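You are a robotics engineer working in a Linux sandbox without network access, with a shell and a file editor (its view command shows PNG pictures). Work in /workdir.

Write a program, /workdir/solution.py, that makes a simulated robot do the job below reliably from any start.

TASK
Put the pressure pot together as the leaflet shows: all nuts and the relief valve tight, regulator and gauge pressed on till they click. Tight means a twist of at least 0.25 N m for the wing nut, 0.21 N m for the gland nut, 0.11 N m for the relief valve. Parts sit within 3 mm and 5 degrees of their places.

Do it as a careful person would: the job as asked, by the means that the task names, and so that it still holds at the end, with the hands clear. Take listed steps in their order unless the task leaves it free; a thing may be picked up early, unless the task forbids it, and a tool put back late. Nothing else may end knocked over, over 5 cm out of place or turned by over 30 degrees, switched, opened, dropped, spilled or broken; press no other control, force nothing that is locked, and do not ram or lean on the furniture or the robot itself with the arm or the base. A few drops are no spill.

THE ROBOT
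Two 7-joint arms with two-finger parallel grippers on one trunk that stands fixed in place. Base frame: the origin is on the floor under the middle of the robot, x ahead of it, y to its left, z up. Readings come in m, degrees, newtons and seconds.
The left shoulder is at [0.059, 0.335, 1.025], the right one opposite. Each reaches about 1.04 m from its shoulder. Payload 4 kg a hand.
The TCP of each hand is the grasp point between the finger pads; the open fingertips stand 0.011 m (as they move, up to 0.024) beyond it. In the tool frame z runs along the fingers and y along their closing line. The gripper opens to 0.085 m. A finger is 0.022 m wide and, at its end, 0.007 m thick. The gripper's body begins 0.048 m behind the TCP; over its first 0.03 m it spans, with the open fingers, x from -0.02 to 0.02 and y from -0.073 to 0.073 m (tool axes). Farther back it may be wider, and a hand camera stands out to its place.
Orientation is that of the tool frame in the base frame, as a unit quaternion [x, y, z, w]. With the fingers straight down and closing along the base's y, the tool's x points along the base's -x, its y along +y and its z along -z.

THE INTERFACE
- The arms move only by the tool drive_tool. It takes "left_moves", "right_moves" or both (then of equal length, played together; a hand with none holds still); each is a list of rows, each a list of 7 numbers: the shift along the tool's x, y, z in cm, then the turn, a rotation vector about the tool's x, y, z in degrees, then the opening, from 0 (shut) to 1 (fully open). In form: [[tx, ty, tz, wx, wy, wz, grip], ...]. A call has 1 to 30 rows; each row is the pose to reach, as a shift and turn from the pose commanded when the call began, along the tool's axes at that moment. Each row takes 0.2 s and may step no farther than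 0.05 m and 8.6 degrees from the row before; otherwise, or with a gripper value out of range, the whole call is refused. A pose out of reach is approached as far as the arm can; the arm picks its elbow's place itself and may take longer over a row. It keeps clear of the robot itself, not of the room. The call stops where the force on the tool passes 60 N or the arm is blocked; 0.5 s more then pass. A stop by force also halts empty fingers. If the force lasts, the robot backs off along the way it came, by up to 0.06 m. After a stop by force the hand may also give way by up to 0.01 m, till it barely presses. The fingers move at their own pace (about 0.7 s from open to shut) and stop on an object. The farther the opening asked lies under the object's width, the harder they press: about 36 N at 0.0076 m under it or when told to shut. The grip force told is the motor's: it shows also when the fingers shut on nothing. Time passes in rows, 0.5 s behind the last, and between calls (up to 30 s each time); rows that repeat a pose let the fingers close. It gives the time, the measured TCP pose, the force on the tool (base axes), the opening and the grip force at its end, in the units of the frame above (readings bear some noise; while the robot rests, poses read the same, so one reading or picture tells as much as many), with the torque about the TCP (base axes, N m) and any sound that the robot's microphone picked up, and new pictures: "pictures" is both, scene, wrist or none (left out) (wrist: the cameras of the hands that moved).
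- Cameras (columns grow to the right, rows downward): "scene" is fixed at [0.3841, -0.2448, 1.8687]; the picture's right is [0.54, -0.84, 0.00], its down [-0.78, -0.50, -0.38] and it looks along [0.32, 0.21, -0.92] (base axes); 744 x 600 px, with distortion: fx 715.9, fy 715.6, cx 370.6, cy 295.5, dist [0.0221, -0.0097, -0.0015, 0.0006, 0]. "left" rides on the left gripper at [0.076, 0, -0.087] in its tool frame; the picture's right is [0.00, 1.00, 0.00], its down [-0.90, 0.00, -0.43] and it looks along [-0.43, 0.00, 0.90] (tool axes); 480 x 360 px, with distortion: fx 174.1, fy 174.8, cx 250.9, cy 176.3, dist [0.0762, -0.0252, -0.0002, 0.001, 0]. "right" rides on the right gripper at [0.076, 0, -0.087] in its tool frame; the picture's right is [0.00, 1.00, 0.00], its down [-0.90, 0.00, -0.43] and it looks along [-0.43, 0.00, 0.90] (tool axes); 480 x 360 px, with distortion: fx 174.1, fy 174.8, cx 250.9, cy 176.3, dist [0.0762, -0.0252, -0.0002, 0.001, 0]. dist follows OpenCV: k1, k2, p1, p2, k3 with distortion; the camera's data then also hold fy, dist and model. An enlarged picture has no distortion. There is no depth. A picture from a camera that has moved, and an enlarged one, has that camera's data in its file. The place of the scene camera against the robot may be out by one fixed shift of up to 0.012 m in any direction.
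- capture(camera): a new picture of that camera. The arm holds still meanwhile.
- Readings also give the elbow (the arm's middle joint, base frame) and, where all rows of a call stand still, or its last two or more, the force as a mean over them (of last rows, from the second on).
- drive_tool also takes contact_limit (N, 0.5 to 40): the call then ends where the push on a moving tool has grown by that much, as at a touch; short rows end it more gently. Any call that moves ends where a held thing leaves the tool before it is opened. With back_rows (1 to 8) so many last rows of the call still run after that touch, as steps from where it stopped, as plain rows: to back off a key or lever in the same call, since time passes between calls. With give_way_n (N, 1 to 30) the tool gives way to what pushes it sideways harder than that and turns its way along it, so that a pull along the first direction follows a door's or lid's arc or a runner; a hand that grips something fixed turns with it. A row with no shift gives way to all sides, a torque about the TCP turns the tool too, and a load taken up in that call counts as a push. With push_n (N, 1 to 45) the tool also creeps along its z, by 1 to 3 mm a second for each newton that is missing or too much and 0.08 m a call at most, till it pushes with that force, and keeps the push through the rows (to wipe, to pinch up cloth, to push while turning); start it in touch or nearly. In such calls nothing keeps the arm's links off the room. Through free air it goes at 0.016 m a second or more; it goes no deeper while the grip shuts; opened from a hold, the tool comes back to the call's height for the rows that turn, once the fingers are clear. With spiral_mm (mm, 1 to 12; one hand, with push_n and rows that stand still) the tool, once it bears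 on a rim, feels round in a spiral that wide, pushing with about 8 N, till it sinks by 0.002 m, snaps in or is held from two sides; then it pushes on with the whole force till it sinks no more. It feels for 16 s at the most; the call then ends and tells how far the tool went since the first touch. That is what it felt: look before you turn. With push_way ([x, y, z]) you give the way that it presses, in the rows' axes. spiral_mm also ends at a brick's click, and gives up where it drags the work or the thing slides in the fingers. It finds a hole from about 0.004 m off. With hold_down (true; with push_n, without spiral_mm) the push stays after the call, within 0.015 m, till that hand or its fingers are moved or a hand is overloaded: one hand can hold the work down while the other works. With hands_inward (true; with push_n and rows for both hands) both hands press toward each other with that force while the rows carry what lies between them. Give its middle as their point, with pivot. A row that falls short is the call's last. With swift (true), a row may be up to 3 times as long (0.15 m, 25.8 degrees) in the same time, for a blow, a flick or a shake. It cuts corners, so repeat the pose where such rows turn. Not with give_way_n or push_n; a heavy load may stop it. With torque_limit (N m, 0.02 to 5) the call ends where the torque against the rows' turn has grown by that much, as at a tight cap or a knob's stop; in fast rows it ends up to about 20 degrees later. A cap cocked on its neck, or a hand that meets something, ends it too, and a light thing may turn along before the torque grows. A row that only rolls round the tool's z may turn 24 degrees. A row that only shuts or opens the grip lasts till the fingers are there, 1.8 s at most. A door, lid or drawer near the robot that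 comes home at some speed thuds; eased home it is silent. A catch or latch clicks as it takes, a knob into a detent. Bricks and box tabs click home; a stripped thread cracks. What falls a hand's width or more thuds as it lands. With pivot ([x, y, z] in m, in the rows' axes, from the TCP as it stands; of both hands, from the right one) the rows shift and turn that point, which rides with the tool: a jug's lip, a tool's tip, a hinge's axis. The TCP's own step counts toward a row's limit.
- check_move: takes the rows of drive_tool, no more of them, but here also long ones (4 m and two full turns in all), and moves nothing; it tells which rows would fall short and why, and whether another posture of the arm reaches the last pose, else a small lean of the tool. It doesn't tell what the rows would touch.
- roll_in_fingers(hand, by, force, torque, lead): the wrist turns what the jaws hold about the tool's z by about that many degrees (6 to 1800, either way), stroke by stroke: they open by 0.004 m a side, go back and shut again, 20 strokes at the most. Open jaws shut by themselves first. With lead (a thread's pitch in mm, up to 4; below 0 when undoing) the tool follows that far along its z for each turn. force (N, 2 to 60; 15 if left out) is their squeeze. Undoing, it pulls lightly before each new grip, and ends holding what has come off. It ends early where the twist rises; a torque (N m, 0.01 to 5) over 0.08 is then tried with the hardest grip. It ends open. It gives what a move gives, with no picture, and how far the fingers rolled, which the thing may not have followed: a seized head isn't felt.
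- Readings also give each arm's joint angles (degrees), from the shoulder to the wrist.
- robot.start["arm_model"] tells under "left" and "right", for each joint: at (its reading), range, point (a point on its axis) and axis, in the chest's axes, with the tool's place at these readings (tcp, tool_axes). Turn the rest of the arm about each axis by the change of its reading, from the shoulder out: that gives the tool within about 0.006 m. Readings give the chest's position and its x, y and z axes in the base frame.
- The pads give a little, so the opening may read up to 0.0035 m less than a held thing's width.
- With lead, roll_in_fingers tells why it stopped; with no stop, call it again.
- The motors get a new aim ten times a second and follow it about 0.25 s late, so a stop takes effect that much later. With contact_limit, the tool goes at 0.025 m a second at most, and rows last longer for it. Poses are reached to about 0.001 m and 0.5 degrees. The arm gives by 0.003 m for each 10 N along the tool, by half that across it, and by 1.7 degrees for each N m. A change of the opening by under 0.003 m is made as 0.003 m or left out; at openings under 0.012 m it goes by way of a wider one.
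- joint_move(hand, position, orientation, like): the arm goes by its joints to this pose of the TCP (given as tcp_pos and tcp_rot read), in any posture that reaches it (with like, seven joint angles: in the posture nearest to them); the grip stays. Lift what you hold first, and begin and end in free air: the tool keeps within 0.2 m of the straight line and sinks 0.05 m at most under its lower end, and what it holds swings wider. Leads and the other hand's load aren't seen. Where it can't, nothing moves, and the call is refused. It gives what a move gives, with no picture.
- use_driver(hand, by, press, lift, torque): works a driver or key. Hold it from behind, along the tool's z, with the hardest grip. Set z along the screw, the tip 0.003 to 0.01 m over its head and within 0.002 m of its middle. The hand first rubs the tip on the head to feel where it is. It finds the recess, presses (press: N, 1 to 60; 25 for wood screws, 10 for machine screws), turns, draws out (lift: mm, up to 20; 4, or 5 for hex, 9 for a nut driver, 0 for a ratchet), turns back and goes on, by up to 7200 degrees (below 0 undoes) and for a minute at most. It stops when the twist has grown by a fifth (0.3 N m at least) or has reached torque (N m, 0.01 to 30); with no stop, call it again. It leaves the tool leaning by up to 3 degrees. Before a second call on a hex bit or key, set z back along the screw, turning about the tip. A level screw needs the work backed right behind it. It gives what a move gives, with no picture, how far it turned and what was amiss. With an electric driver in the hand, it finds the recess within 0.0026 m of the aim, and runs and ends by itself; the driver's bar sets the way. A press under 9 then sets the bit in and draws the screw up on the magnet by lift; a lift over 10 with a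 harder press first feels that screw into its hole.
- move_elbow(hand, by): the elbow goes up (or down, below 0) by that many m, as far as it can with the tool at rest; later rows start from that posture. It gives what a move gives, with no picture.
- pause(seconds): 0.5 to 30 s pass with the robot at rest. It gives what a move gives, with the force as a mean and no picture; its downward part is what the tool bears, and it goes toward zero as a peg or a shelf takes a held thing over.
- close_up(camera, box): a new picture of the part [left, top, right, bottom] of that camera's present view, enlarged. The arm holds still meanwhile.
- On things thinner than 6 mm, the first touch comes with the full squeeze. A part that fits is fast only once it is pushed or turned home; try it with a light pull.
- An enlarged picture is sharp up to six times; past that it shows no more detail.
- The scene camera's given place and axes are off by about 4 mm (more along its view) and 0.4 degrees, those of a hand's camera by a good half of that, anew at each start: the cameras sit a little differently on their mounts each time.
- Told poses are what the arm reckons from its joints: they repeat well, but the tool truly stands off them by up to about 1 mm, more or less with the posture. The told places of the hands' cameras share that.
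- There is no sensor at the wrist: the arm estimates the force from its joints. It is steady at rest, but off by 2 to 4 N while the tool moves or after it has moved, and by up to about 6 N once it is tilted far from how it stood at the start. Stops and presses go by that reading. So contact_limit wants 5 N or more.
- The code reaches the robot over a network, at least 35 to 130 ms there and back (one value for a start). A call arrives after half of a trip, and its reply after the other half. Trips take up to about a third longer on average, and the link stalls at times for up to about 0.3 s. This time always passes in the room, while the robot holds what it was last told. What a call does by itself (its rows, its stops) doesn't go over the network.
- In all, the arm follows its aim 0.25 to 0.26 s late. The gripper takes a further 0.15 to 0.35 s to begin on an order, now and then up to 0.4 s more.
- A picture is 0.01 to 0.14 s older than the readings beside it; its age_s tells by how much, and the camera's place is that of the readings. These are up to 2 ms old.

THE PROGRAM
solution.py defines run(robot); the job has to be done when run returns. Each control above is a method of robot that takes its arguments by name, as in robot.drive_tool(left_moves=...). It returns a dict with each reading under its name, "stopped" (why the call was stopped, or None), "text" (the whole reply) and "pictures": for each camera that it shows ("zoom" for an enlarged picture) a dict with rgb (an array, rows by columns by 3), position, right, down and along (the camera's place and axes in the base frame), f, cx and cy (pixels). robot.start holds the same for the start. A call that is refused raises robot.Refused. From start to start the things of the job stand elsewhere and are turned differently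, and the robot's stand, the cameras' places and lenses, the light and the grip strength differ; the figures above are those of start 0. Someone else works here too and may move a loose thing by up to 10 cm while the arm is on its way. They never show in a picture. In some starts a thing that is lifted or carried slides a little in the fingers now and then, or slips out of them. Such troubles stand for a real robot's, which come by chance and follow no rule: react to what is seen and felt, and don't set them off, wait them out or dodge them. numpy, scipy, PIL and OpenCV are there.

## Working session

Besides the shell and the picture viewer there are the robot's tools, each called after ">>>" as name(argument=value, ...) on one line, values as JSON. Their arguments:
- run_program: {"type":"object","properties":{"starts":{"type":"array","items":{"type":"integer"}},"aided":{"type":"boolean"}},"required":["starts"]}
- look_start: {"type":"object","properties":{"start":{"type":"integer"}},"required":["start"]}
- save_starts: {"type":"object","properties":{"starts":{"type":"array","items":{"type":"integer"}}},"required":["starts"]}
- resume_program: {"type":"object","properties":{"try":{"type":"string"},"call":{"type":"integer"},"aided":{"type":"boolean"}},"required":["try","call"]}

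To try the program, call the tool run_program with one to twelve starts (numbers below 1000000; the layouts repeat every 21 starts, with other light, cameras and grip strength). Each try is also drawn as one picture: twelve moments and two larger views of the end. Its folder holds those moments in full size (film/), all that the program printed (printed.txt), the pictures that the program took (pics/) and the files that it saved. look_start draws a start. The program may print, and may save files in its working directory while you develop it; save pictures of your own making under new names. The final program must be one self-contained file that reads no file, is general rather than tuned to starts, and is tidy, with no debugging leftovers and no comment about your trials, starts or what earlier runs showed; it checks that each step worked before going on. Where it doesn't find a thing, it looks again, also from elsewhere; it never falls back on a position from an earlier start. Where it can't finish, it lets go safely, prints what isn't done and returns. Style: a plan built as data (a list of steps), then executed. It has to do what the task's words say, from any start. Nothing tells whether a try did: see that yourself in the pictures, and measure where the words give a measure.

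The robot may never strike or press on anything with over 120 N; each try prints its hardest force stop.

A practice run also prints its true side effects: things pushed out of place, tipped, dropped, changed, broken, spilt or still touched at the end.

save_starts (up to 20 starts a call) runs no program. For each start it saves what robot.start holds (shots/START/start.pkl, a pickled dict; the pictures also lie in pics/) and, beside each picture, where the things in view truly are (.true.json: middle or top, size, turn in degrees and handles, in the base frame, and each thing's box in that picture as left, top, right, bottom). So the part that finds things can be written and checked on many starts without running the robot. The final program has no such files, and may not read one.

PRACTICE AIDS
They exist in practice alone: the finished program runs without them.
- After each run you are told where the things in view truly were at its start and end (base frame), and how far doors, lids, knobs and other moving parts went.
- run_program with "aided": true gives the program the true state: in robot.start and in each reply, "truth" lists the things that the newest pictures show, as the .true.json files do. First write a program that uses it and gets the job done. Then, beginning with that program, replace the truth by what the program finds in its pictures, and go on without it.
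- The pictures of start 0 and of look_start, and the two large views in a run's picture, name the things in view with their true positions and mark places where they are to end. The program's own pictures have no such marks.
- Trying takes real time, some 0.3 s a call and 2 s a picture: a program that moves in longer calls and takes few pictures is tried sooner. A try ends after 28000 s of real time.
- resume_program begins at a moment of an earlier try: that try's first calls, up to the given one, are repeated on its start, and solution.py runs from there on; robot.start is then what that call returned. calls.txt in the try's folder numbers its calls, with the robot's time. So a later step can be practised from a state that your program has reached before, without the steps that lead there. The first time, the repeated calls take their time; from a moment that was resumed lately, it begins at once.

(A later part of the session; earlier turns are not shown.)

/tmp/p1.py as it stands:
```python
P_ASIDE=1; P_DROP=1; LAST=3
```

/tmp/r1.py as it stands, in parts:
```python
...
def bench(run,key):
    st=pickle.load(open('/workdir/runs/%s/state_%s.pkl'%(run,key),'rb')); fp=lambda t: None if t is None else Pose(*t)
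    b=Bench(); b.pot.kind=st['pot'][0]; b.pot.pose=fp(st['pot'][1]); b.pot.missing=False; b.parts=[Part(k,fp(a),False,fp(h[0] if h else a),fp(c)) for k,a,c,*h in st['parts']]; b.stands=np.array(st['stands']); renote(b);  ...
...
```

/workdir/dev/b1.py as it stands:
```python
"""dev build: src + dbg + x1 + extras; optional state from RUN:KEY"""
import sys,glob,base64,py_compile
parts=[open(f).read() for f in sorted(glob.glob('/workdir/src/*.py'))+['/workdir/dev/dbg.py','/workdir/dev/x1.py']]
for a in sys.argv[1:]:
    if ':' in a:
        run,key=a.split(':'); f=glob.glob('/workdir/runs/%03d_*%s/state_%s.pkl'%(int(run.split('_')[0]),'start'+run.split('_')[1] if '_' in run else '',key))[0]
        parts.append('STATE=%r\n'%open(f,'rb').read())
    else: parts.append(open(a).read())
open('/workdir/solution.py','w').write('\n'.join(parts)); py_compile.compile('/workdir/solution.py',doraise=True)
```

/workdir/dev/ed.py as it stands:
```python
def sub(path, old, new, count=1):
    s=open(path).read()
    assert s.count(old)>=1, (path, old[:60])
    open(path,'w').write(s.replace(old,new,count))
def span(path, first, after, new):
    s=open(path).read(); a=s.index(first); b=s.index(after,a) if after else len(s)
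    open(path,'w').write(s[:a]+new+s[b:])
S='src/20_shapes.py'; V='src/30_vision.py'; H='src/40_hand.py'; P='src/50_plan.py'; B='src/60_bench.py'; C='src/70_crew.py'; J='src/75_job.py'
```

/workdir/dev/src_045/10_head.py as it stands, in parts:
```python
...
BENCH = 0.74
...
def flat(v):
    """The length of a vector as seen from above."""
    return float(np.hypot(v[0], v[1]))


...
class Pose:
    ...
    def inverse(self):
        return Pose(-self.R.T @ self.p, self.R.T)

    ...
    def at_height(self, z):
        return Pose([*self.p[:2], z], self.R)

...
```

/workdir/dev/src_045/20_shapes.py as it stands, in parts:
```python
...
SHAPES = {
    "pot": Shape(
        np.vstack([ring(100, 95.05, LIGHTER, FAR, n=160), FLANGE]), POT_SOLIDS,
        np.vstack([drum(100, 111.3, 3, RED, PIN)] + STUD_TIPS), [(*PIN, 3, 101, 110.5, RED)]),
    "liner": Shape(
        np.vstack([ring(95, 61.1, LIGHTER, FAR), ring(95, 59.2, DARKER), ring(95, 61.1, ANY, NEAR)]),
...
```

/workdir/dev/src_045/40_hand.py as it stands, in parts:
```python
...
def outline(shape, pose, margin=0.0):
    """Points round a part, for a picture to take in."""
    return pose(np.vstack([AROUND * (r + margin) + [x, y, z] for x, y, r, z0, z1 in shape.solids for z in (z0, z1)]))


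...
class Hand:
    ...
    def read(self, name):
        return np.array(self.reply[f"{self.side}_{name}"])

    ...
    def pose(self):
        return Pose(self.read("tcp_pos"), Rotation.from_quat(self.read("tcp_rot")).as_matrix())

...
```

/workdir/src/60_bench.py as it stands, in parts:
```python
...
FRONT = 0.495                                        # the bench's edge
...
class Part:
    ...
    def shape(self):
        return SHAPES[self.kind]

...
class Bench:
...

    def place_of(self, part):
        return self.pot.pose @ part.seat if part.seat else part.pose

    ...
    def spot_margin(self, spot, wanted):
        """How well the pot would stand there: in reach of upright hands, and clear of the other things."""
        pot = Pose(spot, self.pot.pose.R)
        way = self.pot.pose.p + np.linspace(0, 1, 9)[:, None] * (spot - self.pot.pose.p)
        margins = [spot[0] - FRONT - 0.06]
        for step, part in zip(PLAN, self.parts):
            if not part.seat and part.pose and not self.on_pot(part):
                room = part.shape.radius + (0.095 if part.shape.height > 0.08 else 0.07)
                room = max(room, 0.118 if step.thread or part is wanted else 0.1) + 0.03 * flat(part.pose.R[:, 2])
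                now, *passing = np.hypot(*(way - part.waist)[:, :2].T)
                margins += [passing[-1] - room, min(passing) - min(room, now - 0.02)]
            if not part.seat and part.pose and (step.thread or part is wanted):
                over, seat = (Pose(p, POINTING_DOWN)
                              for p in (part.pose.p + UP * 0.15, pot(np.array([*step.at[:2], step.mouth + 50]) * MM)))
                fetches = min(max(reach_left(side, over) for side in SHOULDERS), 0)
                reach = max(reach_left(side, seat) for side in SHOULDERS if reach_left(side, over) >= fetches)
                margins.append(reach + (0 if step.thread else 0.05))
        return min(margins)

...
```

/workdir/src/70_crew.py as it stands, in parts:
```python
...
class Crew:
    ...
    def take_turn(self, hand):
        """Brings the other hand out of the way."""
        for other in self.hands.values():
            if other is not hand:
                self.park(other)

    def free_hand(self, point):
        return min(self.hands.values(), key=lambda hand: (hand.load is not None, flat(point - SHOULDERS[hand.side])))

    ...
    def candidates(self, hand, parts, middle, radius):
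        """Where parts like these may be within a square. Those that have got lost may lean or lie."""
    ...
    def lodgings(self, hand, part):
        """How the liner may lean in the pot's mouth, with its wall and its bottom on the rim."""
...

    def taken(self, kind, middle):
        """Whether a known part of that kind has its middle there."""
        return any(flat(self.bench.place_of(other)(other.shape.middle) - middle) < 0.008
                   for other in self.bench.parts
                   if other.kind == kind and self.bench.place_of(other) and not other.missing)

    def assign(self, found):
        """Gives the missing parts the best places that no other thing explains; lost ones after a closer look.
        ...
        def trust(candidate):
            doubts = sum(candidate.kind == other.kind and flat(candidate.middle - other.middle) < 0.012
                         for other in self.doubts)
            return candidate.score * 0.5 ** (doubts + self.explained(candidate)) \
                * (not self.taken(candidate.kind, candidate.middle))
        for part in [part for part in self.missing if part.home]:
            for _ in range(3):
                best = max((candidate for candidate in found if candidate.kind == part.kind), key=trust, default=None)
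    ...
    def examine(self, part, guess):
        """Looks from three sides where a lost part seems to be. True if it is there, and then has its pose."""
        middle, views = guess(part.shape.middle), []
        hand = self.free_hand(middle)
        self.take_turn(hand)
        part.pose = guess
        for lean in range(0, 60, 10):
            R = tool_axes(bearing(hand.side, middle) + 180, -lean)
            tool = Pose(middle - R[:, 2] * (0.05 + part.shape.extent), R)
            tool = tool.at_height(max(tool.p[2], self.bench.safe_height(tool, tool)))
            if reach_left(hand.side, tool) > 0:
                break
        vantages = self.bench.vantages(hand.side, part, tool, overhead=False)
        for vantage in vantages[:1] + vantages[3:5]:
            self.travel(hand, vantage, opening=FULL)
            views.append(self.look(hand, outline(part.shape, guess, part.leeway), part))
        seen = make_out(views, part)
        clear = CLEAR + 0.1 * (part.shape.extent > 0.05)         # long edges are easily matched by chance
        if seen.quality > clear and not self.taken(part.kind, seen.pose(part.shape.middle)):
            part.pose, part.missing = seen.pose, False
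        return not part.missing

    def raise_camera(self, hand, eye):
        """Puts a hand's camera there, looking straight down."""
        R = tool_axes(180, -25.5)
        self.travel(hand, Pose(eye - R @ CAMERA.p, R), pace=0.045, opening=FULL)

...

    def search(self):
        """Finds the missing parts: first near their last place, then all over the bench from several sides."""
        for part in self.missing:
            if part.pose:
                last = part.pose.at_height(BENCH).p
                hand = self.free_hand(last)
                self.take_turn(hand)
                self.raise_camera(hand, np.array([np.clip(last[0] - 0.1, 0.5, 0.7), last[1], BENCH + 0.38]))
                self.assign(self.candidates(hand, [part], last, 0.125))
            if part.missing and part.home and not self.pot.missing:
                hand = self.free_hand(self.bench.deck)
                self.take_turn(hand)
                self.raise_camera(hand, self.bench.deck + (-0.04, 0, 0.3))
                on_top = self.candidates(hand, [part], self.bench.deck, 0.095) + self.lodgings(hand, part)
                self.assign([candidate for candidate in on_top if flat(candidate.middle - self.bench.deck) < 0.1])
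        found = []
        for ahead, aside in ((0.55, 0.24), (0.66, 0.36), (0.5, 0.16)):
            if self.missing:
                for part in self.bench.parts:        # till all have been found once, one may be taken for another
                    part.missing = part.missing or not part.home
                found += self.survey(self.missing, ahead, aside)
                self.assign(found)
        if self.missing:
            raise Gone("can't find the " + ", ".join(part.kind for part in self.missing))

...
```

```bash
cd /workdir && L=$(grep -n "DROP gasket" runs/050_start206/log.txt | head -1 | cut -d: -f1); sed -n "$((L-3)),$((L+135))p" runs/050_start206/log.txt | cut -c1-175
```

```text
  tries 0.69
  fit43 check_load gasket (546.9 -11.9 869.8) yaw 36.4 tilt 0.1 q0.69 d-0.0+0.3-0.0 TRUE+0.1-0.1-0.8 y+0 t0
  fit44 check_pot pot (570.5 -2.9 739.8) yaw -8.4 tilt 0.0 q0.89 d-0.0+0.1-0.1 TRUE+0.5-0.1+0.2 y+0 t0
DROP gasket aside (546.9 -12.2 869.8) yaw 36.4 tilt 0.2
  #227 t397 r n1  (572.9 -78.5 893.9) yaw-158.8 ln0.6 F -0 -0 0 Mz 0.02 gap20.9/0 q37,43,73,7 
  #228 t398 r n2  (572.8 -78.2 933.8) yaw-158.7 ln0.6 F 1 0 0 Mz 0.03 gap20.9/0 q37,41,69,6 
  #229 t399 r n1  (572.8 -78.1 933.8) yaw-158.8 ln0.6 F 1 0 0 Mz 0.02 gap5.2/0 q37,41,69,6 
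  #230 t401 r n8  (498.9 -3.0 1009.6) yaw179.9 ln25.5 F -1 2 0 Mz -0.15 gap85.3/0 q73,25,92,-41 
  tries 0.02 0.02 0.02 0.02
  fit45 sight_seated gasket (570.5 -2.9 842.1) yaw 36.6 tilt 0.0 q0.02 d-0.0+0.1+2.3 TRUE-23.5-10.1-4.1 y+0 t6
GATE gasket off
   TRUE gasket [([0.547, -0.013, 0.85], -51.0, 6, [0.838, 0.862])]
   TRUE pot [([0.571, -0.003, 0.803], -98.0, 0, [0.74, 0.865])]
!! trouble: the gasket slipped out of the fingers
> recover
> search
  #233 t403 r n1  (468.5 -11.9 1009.1) yaw-179.9 ln25.7 F 1 3 1 Mz -0.14 gap85.3/0 q78,21,98,-45 
  cands gasket 0.56x (540 -29 779) t29; gasket 0.41x (536 -14 766) t16; gasket 0.34x (545 -29 778) t24; gasket 0.29x (535 -25 746) t0;
> examine gasket 
  #236 t412 r n19  (539.5 -29.2 910.9) yaw77.3 ln0.2 F -1 1 2 Mz -0.06 gap85.3/0 q56,47,73,-110 
  #239 t418 r n21  (539.8 -28.7 910.8) yaw-127.2 ln0.1 F -1 2 1 Mz -0.13 gap85.3/0 q38,41,72,26 
  #240 t421 r n11  (539.3 -28.9 911.1) yaw-57.4 ln0.3 F -1 1 -0 Mz 0.01 gap85.3/0 q29,41,72,88 
  #243 t425 r n14  (539.3 -28.7 910.5) yaw-147.4 ln0.1 F -0 1 1 Mz -0.01 gap85.3/0 q41,41,72,9 
  made out gasket q0.15 (535.4 -26.5 776.1) yaw 53.2 tilt 30.1 TRUE+11.2+12.6+72.1 t6
  fit46 make_out gasket (535.4 -26.5 776.1) yaw 53.2 tilt 30.1 q0.15 d+0.0+0.0+0.0 TRUE+11.6+13.5+61.9 y-0 t6
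> examine gasket 
  #246 t434 r n20  (535.7 -14.4 910.5) yaw-11.1 ln0.3 F 2 2 1 Mz -0.01 gap85.3/0 q25,43,70,127 
  #249 t439 r n19  (536.1 -14.8 910.2) yaw-146.2 ln0.3 F -0 2 -0 Mz -0.07 gap85.3/0 q42,42,71,9 
  #252 t443 r n8  (535.9 -14.5 910.1) yaw169.0 ln0.1 F 0 1 1 Mz 0.05 gap85.3/0 q48,43,71,-30 
  made out gasket q0.62 (545.2 -38.1 780.6) yaw 43.1 tilt 35.8 TRUE+1.0+24.3+67.8 t6
  fit47 make_out gasket (545.2 -38.1 780.6) yaw 43.1 tilt 35.8 q0.62 d+0.0+0.0+0.0 TRUE+1.8+25.1+57.4 y-0 t6
> pick gasket
> pick_fallen gasket
> draw_pot gasket
  #255 t471 r n9  (554.4 -13.7 976.5) yaw-147.2 ln10.2 F 0 1 0 Mz -0.21 gap85.3/0 q42,34,74,9 
  scan 0.75
  fit48 locate pot (570.8 -2.5 740.3) yaw -8.4 tilt 0.0 q0.84 d-1.3+0.4+0.5 TRUE+0.2-0.5-0.3 y+0 t0
  fit49 sight pot (570.8 -2.5 740.0) yaw -8.5 tilt 0.0 q0.83 d+0.0+0.0+0.0 TRUE+0.2-0.5+0.0 y+0 t0
  #258 t480 r n21  (579.6 23.3 912.1) yaw72.8 ln0.2 F -0 1 1 Mz -0.09 gap40.0/0 q52,55,55,-122 
  #259 t480 r n1  (580.0 24.7 911.3) yaw70.6 ln0.2 F 0 2 1 Mz -0.07 gap40.0/0 q52,55,54,-124 
  #260 t481 r n1  (579.9 24.5 895.7) yaw70.7 ln0.1 F -0 1 0 Mz -0.01 gap40.0/0 q52,56,56,-124 
  scan 0.70
  fit50 locate pot (570.2 -2.5 739.8) yaw -8.4 tilt 0.0 q0.82 d-0.6+0.0-0.2 TRUE+0.8-0.5+0.2 y+0 t0
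  fit51 sight pot (570.2 -2.4 740.0) yaw -8.4 tilt 0.0 q0.81 d-0.0+0.0+0.0 TRUE+0.8-0.6+0.0 y+0 t0
  #263 t485 r n2 con=10 (580.1 24.2 857.1) yaw70.5 ln0.2 F -1 1 3 Mz -0.07 gap40.0/0 q52,58,59,-123 STOP-force row 2 
!! trouble: the pot isn't where it was
> recover
> search
  #264 t487 r n2  (579.5 24.9 910.6) yaw70.5 ln0.2 F -0 1 -0 Mz -0.02 gap40.0/0 q52,55,54,-125 
  #265 t491 r n19  (468.7 -2.6 1008.3) yaw-179.8 ln25.5 F -2 3 0 Mz -0.26 gap85.3/0 q76,22,96,-46 
  assign pot | next ['0.68 (570 -3)']
  #268 t499 r n15  (429.6 -499.9 1020.5) yaw-179.8 ln0.3 F -0 1 0 Mz 0.07 gap85.3/0 q14,19,95,42 
  #269 t501 l n9  (519.4 239.4 1060.4) yaw180.0 ln25.5 F 1 0 -0 Mz -0.05 gap85.3/0 q12,6,104,-20 
  #272 t506 r n9  (518.9 -239.4 1058.8) yaw180.0 ln25.3 F -1 2 1 Mz -0.07 gap85.3/0 q51,6,105,-13 
  assign pot 0.71 TRUE-1.0+0.6+0.0 y+0 t0 | next []
> draw_pot
  #275 t510 l n9  (429.6 500.7 1019.7) yaw-180.0 ln0.5 F -0 0 -0 Mz 0.04 gap85.3/0 q-16,15,94,29 
  #276 t513 r n9  (556.3 -14.8 977.5) yaw-147.2 ln10.1 F -1 1 0 Mz -0.08 gap85.3/0 q47,35,74,13 
  scan 0.75
  fit52 locate pot (570.4 -2.5 740.1) yaw -8.4 tilt 0.0 q0.84 d-1.6-0.6+0.1 TRUE+0.6-0.5-0.1 y+0 t0
  fit53 sight pot (570.4 -2.5 740.0) yaw -8.4 tilt 0.0 q0.84 d+0.0+0.0+0.0 TRUE+0.6-0.5+0.0 y+0 t0
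  #279 t521 r n21  (579.5 22.5 911.9) yaw72.8 ln0.3 F -0 0 0 Mz 0.06 gap40.5/0 q54,56,56,-120 
  #280 t522 r n1  (580.1 23.6 911.7) yaw70.4 ln0.3 F 1 -0 1 Mz 0.04 gap40.5/0 q54,56,54,-122 
  #281 t522 r n1  (580.3 23.4 896.2) yaw70.4 ln0.3 F -1 1 -0 Mz 0.09 gap40.5/0 q54,57,56,-122 
  scan 0.58
  fit54 locate pot (570.4 -2.4 739.7) yaw -8.5 tilt 0.0 q0.78 d-1.6+0.1-0.3 TRUE+0.6-0.6+0.3 y+0 t0
  fit55 sight pot (570.3 -2.4 740.0) yaw -8.5 tilt 0.0 q0.77 d-0.1+0.0+0.0 TRUE+0.7-0.6+0.0 y+0 t0
  #284 t526 r n2 con=10 (579.7 23.3 856.7) yaw70.2 ln0.4 F 0 1 1 Mz -0.05 gap40.5/0 q55,60,60,-120 STOP-force row 2 
!! trouble: the pot isn't where it was
> recover
> search
  #285 t528 r n2  (580.0 23.2 910.2) yaw70.2 ln0.2 F 1 1 -1 Mz 0.02 gap40.5/0 q54,56,55,-122 
  #286 t532 r n19  (469.9 -2.4 1008.5) yaw-179.8 ln25.2 F -0 3 -0 Mz -0.19 gap85.3/0 q82,24,96,-40 
  assign pot | next ['0.71 (571 -3)']
  #289 t539 r n15  (428.0 -500.0 1021.4) yaw179.7 ln0.2 F 0 1 -0 Mz -0.04 gap85.3/0 q17,20,95,44 
  #291 t543 l n9  (518.4 239.8 1058.6) yaw179.9 ln25.3 F 1 -0 -0 Mz -0.16 gap85.3/0 q12,6,104,-20 
  #294 t548 r n9  (518.0 -239.1 1058.1) yaw-179.9 ln25.7 F -2 2 -0 Mz -0.15 gap85.3/0 q61,6,105,-11 
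  assign pot 0.72 TRUE-1.3+0.2+0.0 y+0 t0 | next []
> draw_pot
  #297 t552 l n9  (429.8 500.5 1020.1) yaw179.8 ln0.1 F 1 0 1 Mz -0.01 gap85.3/0 q-16,15,94,28 
  #298 t554 r n9  (555.1 -13.7 975.8) yaw-147.1 ln9.9 F -0 1 -0 Mz 0.01 gap85.3/0 q50,36,74,16 
  scan 0.74
  fit56 locate pot (570.6 -2.5 740.2) yaw -8.3 tilt 0.0 q0.84 d-0.1-0.9+0.2 TRUE+0.4-0.5-0.2 y+0 t0
  fit57 sight pot (570.6 -2.5 740.0) yaw -8.3 tilt 0.0 q0.83 d+0.0+0.0+0.0 TRUE+0.4-0.5+0.0 y+0 t0
  #301 t562 r n21  (579.6 23.1 910.9) yaw72.9 ln0.2 F 0 1 0 Mz 0.07 gap40.5/0 q55,57,55,-118 
  #302 t563 r n1  (579.6 23.3 910.4) yaw70.6 ln0.2 F -0 1 1 Mz -0.01 gap40.5/0 q55,58,55,-121 
  #303 t564 r n1  (579.4 23.8 895.7) yaw70.6 ln0.2 F 1 0 0 Mz -0.06 gap40.5/0 q55,59,56,-120 
  scan 0.60
  fit58 locate pot (570.3 -2.3 739.9) yaw -8.4 tilt 0.0 q0.77 d-1.9+0.2-0.1 TRUE+0.7-0.7+0.1 y+0 t0
  fit59 sight pot (570.2 -2.3 740.0) yaw -8.4 tilt 0.0 q0.77 d-0.0+0.0+0.0 TRUE+0.8-0.7+0.0 y+0 t0
  #306 t568 r n2 con=10 (579.6 23.7 856.1) yaw70.6 ln0.3 F 0 1 4 Mz 0.00 gap40.5/0 q56,61,60,-118 STOP-force row 2 
!! trouble: the pot isn't where it was
> recover
> search
  #307 t569 r n2  (579.6 23.3 910.5) yaw70.5 ln0.2 F 0 1 -0 Mz 0.00 gap40.5/0 q55,58,55,-121 
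  #308 t574 r n19  (468.9 -2.5 1008.3) yaw-179.9 ln25.7 F -1 2 -2 Mz -0.13 gap85.3/0 q87,25,97,-36 
  assign pot | next ['0.73 (570 -3)']
  #311 t581 r n15  (428.4 -499.6 1019.3) yaw179.8 ln0.3 F -0 1 2 Mz -0.03 gap85.3/0 q19,22,95,46 
  #313 t584 l n9  (518.4 239.9 1059.0) yaw179.9 ln25.4 F -1 -0 0 Mz -0.04 gap85.3/0 q12,6,104,-21 
  #316 t589 r n9  (518.2 -240.1 1059.3) yaw179.9 ln25.4 F -1 2 1 Mz -0.16 gap85.3/0 q66,7,105,-9 
  assign pot 0.75 TRUE-1.1+0.5+0.0 y+0 t0 | next []
> draw_pot
  #319 t594 l n9  (430.1 500.8 1020.4) yaw179.8 ln0.3 F 2 0 1 Mz 0.01 gap85.3/0 q-16,15,94,29 
  #320 t596 r n9  (555.2 -14.1 977.1) yaw-147.0 ln10.0 F -1 0 0 Mz -0.09 gap85.3/0 q53,36,74,18 
  scan 0.84
  fit60 locate pot (570.4 -2.4 740.2) yaw -8.3 tilt 0.0 q0.84 d-0.1+1.1+0.2 TRUE+0.6-0.6-0.2 y+0 t0
  fit61 sight pot (570.4 -2.4 740.0) yaw -8.3 tilt 0.0 q0.84 d+0.0+0.0+0.0 TRUE+0.6-0.6+0.0 y+0 t0
  #323 t604 r n21  (579.0 24.4 913.0) yaw72.3 ln0.3 F -1 1 2 Mz -0.08 gap40.5/0 q56,59,55,-118 
  #324 t605 r n1  (579.0 24.0 911.6) yaw70.5 ln0.3 F -0 0 0 Mz -0.01 gap40.5/0 q56,59,56,-119 
  #325 t605 r n1  (579.5 23.5 896.1) yaw70.5 ln0.3 F 0 1 1 Mz -0.11 gap40.5/0 q56,60,57,-119 
  scan 0.69
  fit62 locate pot (570.3 -2.7 739.8) yaw -8.3 tilt 0.0 q0.84 d-0.1+1.2-0.2 TRUE+0.7-0.3+0.2 y+0 t0
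  fit63 sight pot (570.3 -2.7 740.0) yaw -8.2 tilt 0.0 q0.83 d-0.0+0.0+0.0 TRUE+0.7-0.3+0.0 y+0 t0
  #328 t610 r n2 con=10 (579.5 23.7 854.4) yaw70.3 ln0.6 F -1 1 2 Mz -0.08 gap40.5/0 q57,62,61,-117 STOP-force row 2 
!! trouble: the pot isn't where it was
> recover
> search
  #329 t611 r n2  (579.6 24.7 910.2) yaw70.3 ln0.3 F 1 1 0 Mz -0.14 gap40.5/0 q56,59,55,-120 
  #330 t616 r n19  (470.3 -1.8 1008.7) yaw179.9 ln25.0 F -1 3 -0 Mz -0.20 gap84.8/0 q89,28,96,-31 
  assign pot | next ['0.75 (571 -3)']
  #333 t622 r n15  (430.7 -500.4 1022.4) yaw-179.7 ln0.3 F 0 2 1 Mz 0.04 gap84.8/0 q20,22,95,47 
  #335 t626 l n9  (517.5 239.1 1058.9) yaw179.9 ln25.5 F 0 1 0 Mz -0.13 gap85.3/0 q12,6,104,-20 
  #338 t632 r n9  (519.9 -241.5 1058.7) yaw179.9 ln25.4 F -2 3 1 Mz -0.24 gap84.8/0 q71,9,105,-5 
  assign pot 0.75 TRUE-0.4+1.0+0.0 y+0 t0 | next []
> draw_pot
  #341 t636 l n9  (429.8 501.3 1020.0) yaw-179.8 ln0.4 F 1 -0 -0 Mz 0.02 gap85.3/0 q-17,15,94,28 
  #342 t638 r n9  (556.3 -14.3 976.4) yaw-147.1 ln9.6 F -1 0 0 Mz 0.03 gap84.8/0 q54,37,74,19 
  scan 0.86
  fit64 locate pot (570.3 -2.7 740.3) yaw -8.3 tilt 0.0 q0.85 d+0.5-0.3+0.3 TRUE+0.7-0.3-0.3 y+0 t0
  fit65 sight pot (570.3 -2.7 740.0) yaw -8.3 tilt 0.0 q0.85 d+0.0+0.0+0.0 TRUE+0.7-0.3+0.0 y+0 t0
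  #345 t646 r n21  (579.8 22.9 912.4) yaw72.4 ln0.2 F 0 2 0 Mz -0.09 gap39.6/0 q56,59,55,-116 
  #346 t647 r n1  (580.3 23.2 910.6) yaw70.0 ln0.4 F 0 2 1 Mz 0.04 gap39.6/0 q57,60,56,-119 
  #347 t648 r n1  (579.8 23.4 895.8) yaw70.0 ln0.4 F 1 0 1 Mz -0.03 gap39.6/0 q57,60,57,-118 
  scan 0.72
  fit66 locate pot (570.4 -2.7 740.0) yaw -8.5 tilt 0.0 q0.83 d+0.1-0.0+0.0 TRUE+0.6-0.3-0.0 y+0 t0
  fit67 sight pot (570.4 -2.7 740.0) yaw -8.5 tilt 0.0 q0.83 d+0.0-0.0+0.0 TRUE+0.6-0.3+0.0 y+0 t0
  #350 t652 r n2 con=10 (581.7 22.6 851.5) yaw70.0 ln0.4 F -0 -0 9 Mz -0.04 gap40.5/1 q57,63,60,-117 
  #351 t653 r n1  (580.4 23.1 852.2) yaw70.0 ln0.2 F -0 0 3 Mz -0.08 gap40.0/0 q58,64,60,-116 
  #352 t657 r n16  (617.8 123.0 851.7) yaw70.0 ln0.3 F -1 -6 4 Mz 0.06 gap39.6/0 q43,76,11,-144 
```

```bash
cd /workdir && for s in 204 207 208 209 211; do echo "== $s"; L=$(grep -n "DROP gasket" runs/050_start$s/log.txt | head -1 | cut -d: -f1); tail -n +$((L-12)) runs/050_start$s/log.txt | grep "DROP\|!!\|made out\|^> p\|^> draw\|GATE\|cands" | cut -c1-170 | head -24; done; sed -n '/^def pot_shape/,/^def /p;/"pot"/p' src/20_shapes.py | head -30
```

```text
== 204
DROP gasket aside (557.5 -16.9 869.3) yaw 24.5 tilt 0.2
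GATE gasket off
!! trouble: the gasket slipped out of the fingers
  cands gasket 0.63x (554 -33 779) t29; gasket 0.57x (554 -33 778) t29; gasket 0.50x (546 -24 779) t29; gasket 0.35x (557 -38 746) t0;
  made out gasket q0.60 (541.7 -17.3 774.2) yaw 57.9 tilt 31.9 TRUE+14.6-0.5+74.1 t4
> pick gasket
> pick_fallen gasket
> draw_pot gasket
!! trouble: the pot isn't where it was
> draw_pot
!! trouble: the pot isn't where it was
> draw_pot
> pick gasket
> pick_fallen gasket
!! trouble: the fingers didn't close on the gasket
  cands gasket 0.38x (674 -118 779) t26;
  made out gasket q0.10 (677.4 -100.9 746.3) yaw 0.1 tilt 4.5 TRUE-21.5+9.1+95.7 t2
  cands gasket 0.87 (656 -91 843) t0; gasket 0.63 (657 -92 847) t6; gasket 0.48 (656 -91 843) t0; gasket 0.43 (657 -91 850) t9;
  made out gasket q0.84 (655.1 -91.3 841.9) yaw 180.0 tilt 0.0 TRUE+0.9-0.7+0.1 t2
> pick gasket
GATE gasket on
!! trouble: the gasket slipped out of the fingers
> pick lid
DROP lid at 25.6 over seat, mouth 21.5 (662.7 -72.2 869.1) yaw -2.3 tilt 0.3
== 207
DROP gasket aside (552.8 -27.7 869.0) yaw -21.5 tilt 0.2
GATE gasket off
!! trouble: the gasket slipped out of the fingers
  cands gasket 0.47x (543 -41 779) t28; gasket 0.41x (540 -30 778) t26; gasket 0.38x (552 -50 778) t27; gasket 0.26x (543 -39 746) t0;
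  made out gasket q0.37 (534.7 -25.1 776.9) yaw 50.3 tilt 31.1 TRUE+16.6-4.7+78.4 t9
  made out gasket q0.06 (551.5 -49.3 776.6) yaw 67.0 tilt 32.7 TRUE+0.1+19.3+78.7 t9
  cands gasket 0.95 (552 -29 856) t8; gasket 0.86 (552 -31 855) t0; gasket 0.34 (553 -22 876) t19;
  made out gasket q0.89 (551.5 -29.0 855.1) yaw -0.1 tilt 8.8 TRUE+0.4-0.3-0.0 t9
> pick gasket
> pick_fallen gasket
> put_back right
> pick lid
DROP lid at 25.6 over seat, mouth 21.5 (575.7 -17.9 868.5) yaw 8.4 tilt 0.0
GATE lid on
!! trouble: the lid slipped out of the fingers
== 208
DROP gasket aside (553.7 -9.7 868.5) yaw 94.0 tilt 0.1
GATE gasket off
!! trouble: the gasket slipped out of the fingers
  cands gasket 0.54x (546 -23 779) t28; gasket 0.47x (551 -27 778) t27; gasket 0.44x (542 -12 778) t28; gasket 0.31x (549 -28 746) t0;
  made out gasket q0.28 (542.2 -21.8 778.2) yaw 47.2 tilt 38.9 TRUE+11.0+10.8+70.3 t6
  cands gasket 0.94 (553 -11 848) t0; gasket 0.90 (555 -11 850) t6; gasket 0.39 (554 -5 862) t15;
  made out gasket q0.88 (553.9 -10.5 848.2) yaw -0.1 tilt 5.7 TRUE-0.1+0.4-0.2 t6
> pick gasket
> pick lid
DROP lid at 30.2 over seat, mouth 21.5 (577.3 0.1 873.7) yaw -10.9 tilt 0.2
GATE lid on
!! trouble: the lid slipped out of the fingers
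== 209
DROP gasket aside (553.5 -26.3 869.1) yaw -51.6 tilt 0.3
GATE gasket off
!! trouble: the gasket slipped out of the fingers
  cands gasket 0.49x (541 -39 778) t28; gasket 0.39x (540 -29 778) t27; gasket 0.37x (552 -49 779) t26; gasket 0.27x (542 -41 746) t0;
  made out gasket q0.15 (540.8 -39.0 775.8) yaw 28.3 tilt 29.2 TRUE+9.5+11.3+79.5 t9
  made out gasket q0.08 (549.1 -48.4 777.3) yaw 73.6 tilt 31.0 TRUE+1.7+20.4+78.0 t9
  cands gasket 0.94 (552 -27 856) t8; gasket 0.84 (552 -30 856) t0; gasket 0.35 (555 -21 878) t18;
  made out gasket q0.85 (551.7 -27.9 854.9) yaw 0.0 tilt 9.1 TRUE-0.7+0.6+0.1 t9
> pick gasket
> pick_fallen gasket
> put_back right
> pick lid
DROP lid at 22.0 over seat, mouth 21.5 (574.2 -16.9 865.6) yaw 8.2 tilt 0.1
GATE lid on
!! trouble: the lid slipped out of the fingers
== 211
DROP gasket aside (563.9 -42.0 868.9) yaw 14.0 tilt 0.2
GATE gasket off
!! trouble: the gasket slipped out of the fingers
  cands gasket 0.66x (565 -61 779) t29; gasket 0.50x (569 -59 779) t24; gasket 0.30x (567 -65 746) t0; gasket 0.27x (572 -68 746) t0;
  made out gasket q0.35 (544.1 -42.7 760.4) yaw 85.1 tilt 19.7 TRUE+18.9+0.1+87.7 t4
  cands gasket 0.92 (564 -42 852) t7; gasket 0.90 (562 -42 849) t0;
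  made out gasket q0.87 (562.5 -41.8 848.2) yaw 0.0 tilt 3.7 TRUE+0.4-0.2-0.2 t4
> pick gasket
> pick lid
DROP lid at 26.3 over seat, mouth 21.5 (574.8 -19.1 871.0) yaw 13.1 tilt 0.2
GATE lid on
!! trouble: the lid slipped out of the fingers
    "pot": Shape(
```

```bash
cd /workdir && grep -n -A8 '^    "pot": Shape' src/20_shapes.py; grep -n "^AROUND\|^BALL\|^CORNERS" src/*.py; python3 - <<'E'
exec(open('dev/ed.py').read())
sub(B,'''    def place_of(self, part):''','''    def cuts_pot(self, kind, pose):
        """Whether a part at that pose would reach through the pot's wall."""
        x, y, z = self.pot.pose.inverse()(outline(SHAPES[kind], pose)).T
        radii = np.hypot(x, y)[z < 0.09]
        return np.any(radii < 0.058) and np.any(radii > 0.075)

    def place_of(self, part):''')
sub(B,'''        margins = [spot[0] - FRONT - 0.06]
''','''        margins = [spot[0] - FRONT - 0.06, 5 * (np.hypot(*(self.rims[:, :2] - spot[:2]).T).min() - 0.08)]
''')
sub(C,'''    def taken(self, kind, middle):
        """Whether a known part of that kind has its middle there."""
        return any(flat(self.bench.place_of(other)(other.shape.middle) - middle) < 0.008
                   for other in self.bench.parts
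                   if other.kind == kind and self.bench.place_of(other) and not other.missing)
''','''    def taken(self, kind, pose):
        """Whether the pot's wall is there, or a known part of that kind."""
        middle = SHAPES[kind].middle
        return self.bench.cuts_pot(kind, pose) or any(
            flat(self.bench.place_of(other)(middle) - pose(middle)) < 0.008 for other in self.bench.parts
            if other.kind == kind and self.bench.place_of(other) and not other.missing)
''')
sub(C,'''                * (not self.taken(candidate.kind, candidate.middle))
        for part in [part for part in self.missing if part.home]:
            for _ in range(3):''','''                * (not self.taken(candidate.kind, candidate.pose))
        for part in [part for part in self.missing if part.home]:
            for _ in range(4):''')
sub(C,'''not self.taken(part.kind, seen.pose(part.shape.middle)):''','''not self.taken(part.kind, seen.pose):''')
sub(C,'''    def search(self):
        """Finds the missing parts: first near their last place, then all over the bench from several sides."""
        for part in self.missing:
            if part.pose:
                last = part.pose.at_height(BENCH).p
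                hand = self.free_hand(last)
                self.take_turn(hand)
                self.raise_camera(hand, np.array([np.clip(last[0] - 0.1, 0.5, 0.7), last[1], BENCH + 0.38]))
                self.assign(self.candidates(hand, [part], last, 0.125))
            if part.missing and part.home and not self.pot.missing:
                hand = self.free_hand(self.bench.deck)
                self.take_turn(hand)
                self.raise_camera(hand, self.bench.deck + (-0.04, 0, 0.3))
                on_top = self.candidates(hand, [part], self.bench.deck, 0.095) + self.lodgings(hand, part)
                self.assign([candidate for candidate in on_top if flat(candidate.middle - self.bench.deck) < 0.1])
        found = []
        for ahead''','''    def search_near(self, part):
        """Where a part may be round its last place, or on top of the pot."""
        last = part.pose.at_height(BENCH).p
        hand = self.free_hand(last)
        self.take_turn(hand)
        self.raise_camera(hand, np.array([np.clip(last[0] - 0.1, 0.5, 0.7), last[1], BENCH + 0.38]))
        found = self.candidates(hand, [part], last, 0.125)
        if not self.pot.missing and flat(last - self.bench.deck) < 0.2:
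            self.raise_camera(hand, self.bench.deck + (-0.04, 0, 0.3))
            on_top = self.candidates(hand, [part], self.bench.deck, 0.095) + self.lodgings(hand, part)
            found += [candidate for candidate in on_top if flat(candidate.middle - self.bench.deck) < 0.1]
        return found

    def search(self):
        """Finds the missing parts: first near their last place, then all over the bench from several sides."""
        found = []
        for part in self.missing:
            if part.missing and part.pose:
                found += self.search_near(part)
                self.assign(found)
        for ahead''')
E
awk 'length>120 {print FILENAME": "FNR": "length}' src/*
```

```text
101:    "pot": Shape(
102-        np.vstack([ring(100, 95.05, LIGHTER, FAR, n=160), FLANGE]), POT_SOLIDS,
103-        np.vstack([drum(100, 111.3, 3, RED, PIN)] + STUD_TIPS), [(*PIN, 3, 101, 110.5, RED)]),
104-    "liner": Shape(
105-        np.vstack([ring(95, 61.1, LIGHTER, FAR), ring(95, 59.2, DARKER), ring(95, 61.1, ANY, NEAR)]),
106-        [(0, 0, 60.5, 0, 95)], sketch=drum(0.5, 95, 60.9, LIGHTER)),
107-    "gasket": Shape(
108-        np.vstack([drum(0.3, 3.7, 76.3, RED), ring(3.7, 66, NOT_RED, NEAR)]),
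109-        [(*(toward(a)[:2] * 71), 5, 0, 4) for a in range(0, 360, 10)]),
src/10_head.py:15:BALL = np.vstack([np.eye(3), -np.eye(3)])
src/10_head.py:16:CORNERS = np.array([(x, y, 0) for x in (1, -1) for y in (1, -1)])
src/40_hand.py:12:AROUND = np.array([toward(a) for a in range(0, 360, 30)])
```

```bash
cd /workdir && grep -n "^POT_SOLIDS" -A2 src/20_shapes.py; python3 - <<'E'
exec(open('dev/ed.py').read())
sub(C,'''        if not self.pot.missing and flat(last - self.bench.deck) < 0.2:
            self.raise_camera''','''        if not self.pot.missing:
            self.raise_camera''')
E
sed -n '/def search_near/,/def measure_pot/p' src/70_crew.py; grep -n "FOLDED\|^BEND\|^ARM" src/40_hand.py | head -4
```

```text
98:POT_SOLIDS = [(0, 0, 65, 0, 94), (0, 0, 95, 94, 100), (*PIN, 3, 100, 111.3)] + [(*at, 4, 100, 123) for at in STUDS]
99-
100-SHAPES = {
    def search_near(self, part):
        """Where a part may be round its last place, or on top of the pot."""
        last = part.pose.at_height(BENCH).p
        hand = self.free_hand(last)
        self.take_turn(hand)
        self.raise_camera(hand, np.array([np.clip(last[0] - 0.1, 0.5, 0.7), last[1], BENCH + 0.38]))
        found = self.candidates(hand, [part], last, 0.125)
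        if not self.pot.missing:
            self.raise_camera(hand, self.bench.deck + (-0.04, 0, 0.3))
            on_top = self.candidates(hand, [part], self.bench.deck, 0.095) + self.lodgings(hand, part)
            found += [candidate for candidate in on_top if flat(candidate.middle - self.bench.deck) < 0.1]
        return found

    def search(self):
        """Finds the missing parts: first near their last place, then all over the bench from several sides."""
        found = []
        for part in self.missing:
            if part.missing and part.pose:
                found += self.search_near(part)
                self.assign(found)
        for ahead, aside in ((0.55, 0.24), (0.66, 0.36), (0.5, 0.16)):
            if self.missing:
                for part in self.bench.parts:        # till all have been found once, one may be taken for another
                    part.missing = part.missing or not part.home
                found += self.survey(self.missing, ahead, aside)
                self.assign(found)
        if self.missing:
            raise Gone("can't find the " + ", ".join(part.kind for part in self.missing))

    def measure_pot(self, hand):
6:FOLDED, ARM = 0.3, 0.733              # from the shoulder to the wrist, at least and at most
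7:BEND = 120                            # degrees: how far the wrist bends
63:    return min(left, ARM - left - FOLDED, 5 * (BEND - bend) * MM, np.sign(shoulder[1]) * wrist[1] + 0.26)
```

```bash
cd /workdir && python3 - <<'E'
exec(open('dev/ed.py').read())
s=open(C).read()
a=s.index('    def search_near(self, part):'); b=s.index('        for ahead, aside in ((0.55')
s=s[:a]+'''    def search_near(self, part):
        """Where a part may be round its last place."""
        last = part.pose.at_height(BENCH).p
        hand = self.free_hand(last)
        self.take_turn(hand)
        self.raise_camera(hand, np.array([np.clip(last[0] - 0.1, 0.5, 0.7), last[1], BENCH + 0.38]))
        return self.candidates(hand, [part], last, 0.125)

    def search_deck(self, part):
        """Where a part may be on top of the pot."""
        deck = self.bench.deck
        hand = self.free_hand(deck)
        self.take_turn(hand)
        self.raise_camera(hand, deck + (-0.04, 0, 0.3))
        found = self.candidates(hand, [part], deck, 0.095) + self.lodgings(hand, part)
        return [candidate for candidate in found if flat(candidate.middle - deck) < 0.1]

    def search(self):
        """Finds the missing parts: near their last place, on the pot, then all over the bench from several sides."""
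        found = []
        for part in self.missing:
            if part.missing and part.pose:
                found += self.search_near(part)
                if self.pot.missing or flat(part.pose.p - self.pot.pose.p) > 0.12:
                    self.assign(found)
                if part.missing and not self.pot.missing:
                    found += self.search_deck(part)
                    self.assign(found)
'''+s[b:]
open(C,'w').write(s)
E
awk 'length>120 {print FILENAME": "FNR": "length}' src/*
printf 'P_ASIDE=0.6; P_DROP=1\n' > /tmp/p1.py
python3 dev/b1.py /tmp/p1.py dev/slip2.py; cp -r src dev/src_051
```

```text
(no output)
```

```bash
cd /workdir && printf 'P_ASIDE=1; P_DROP=1; LAST=6\n' > /tmp/p1.py
python3 dev/b1.py /tmp/p1.py dev/slip2.py
```

```text
(no output)
```

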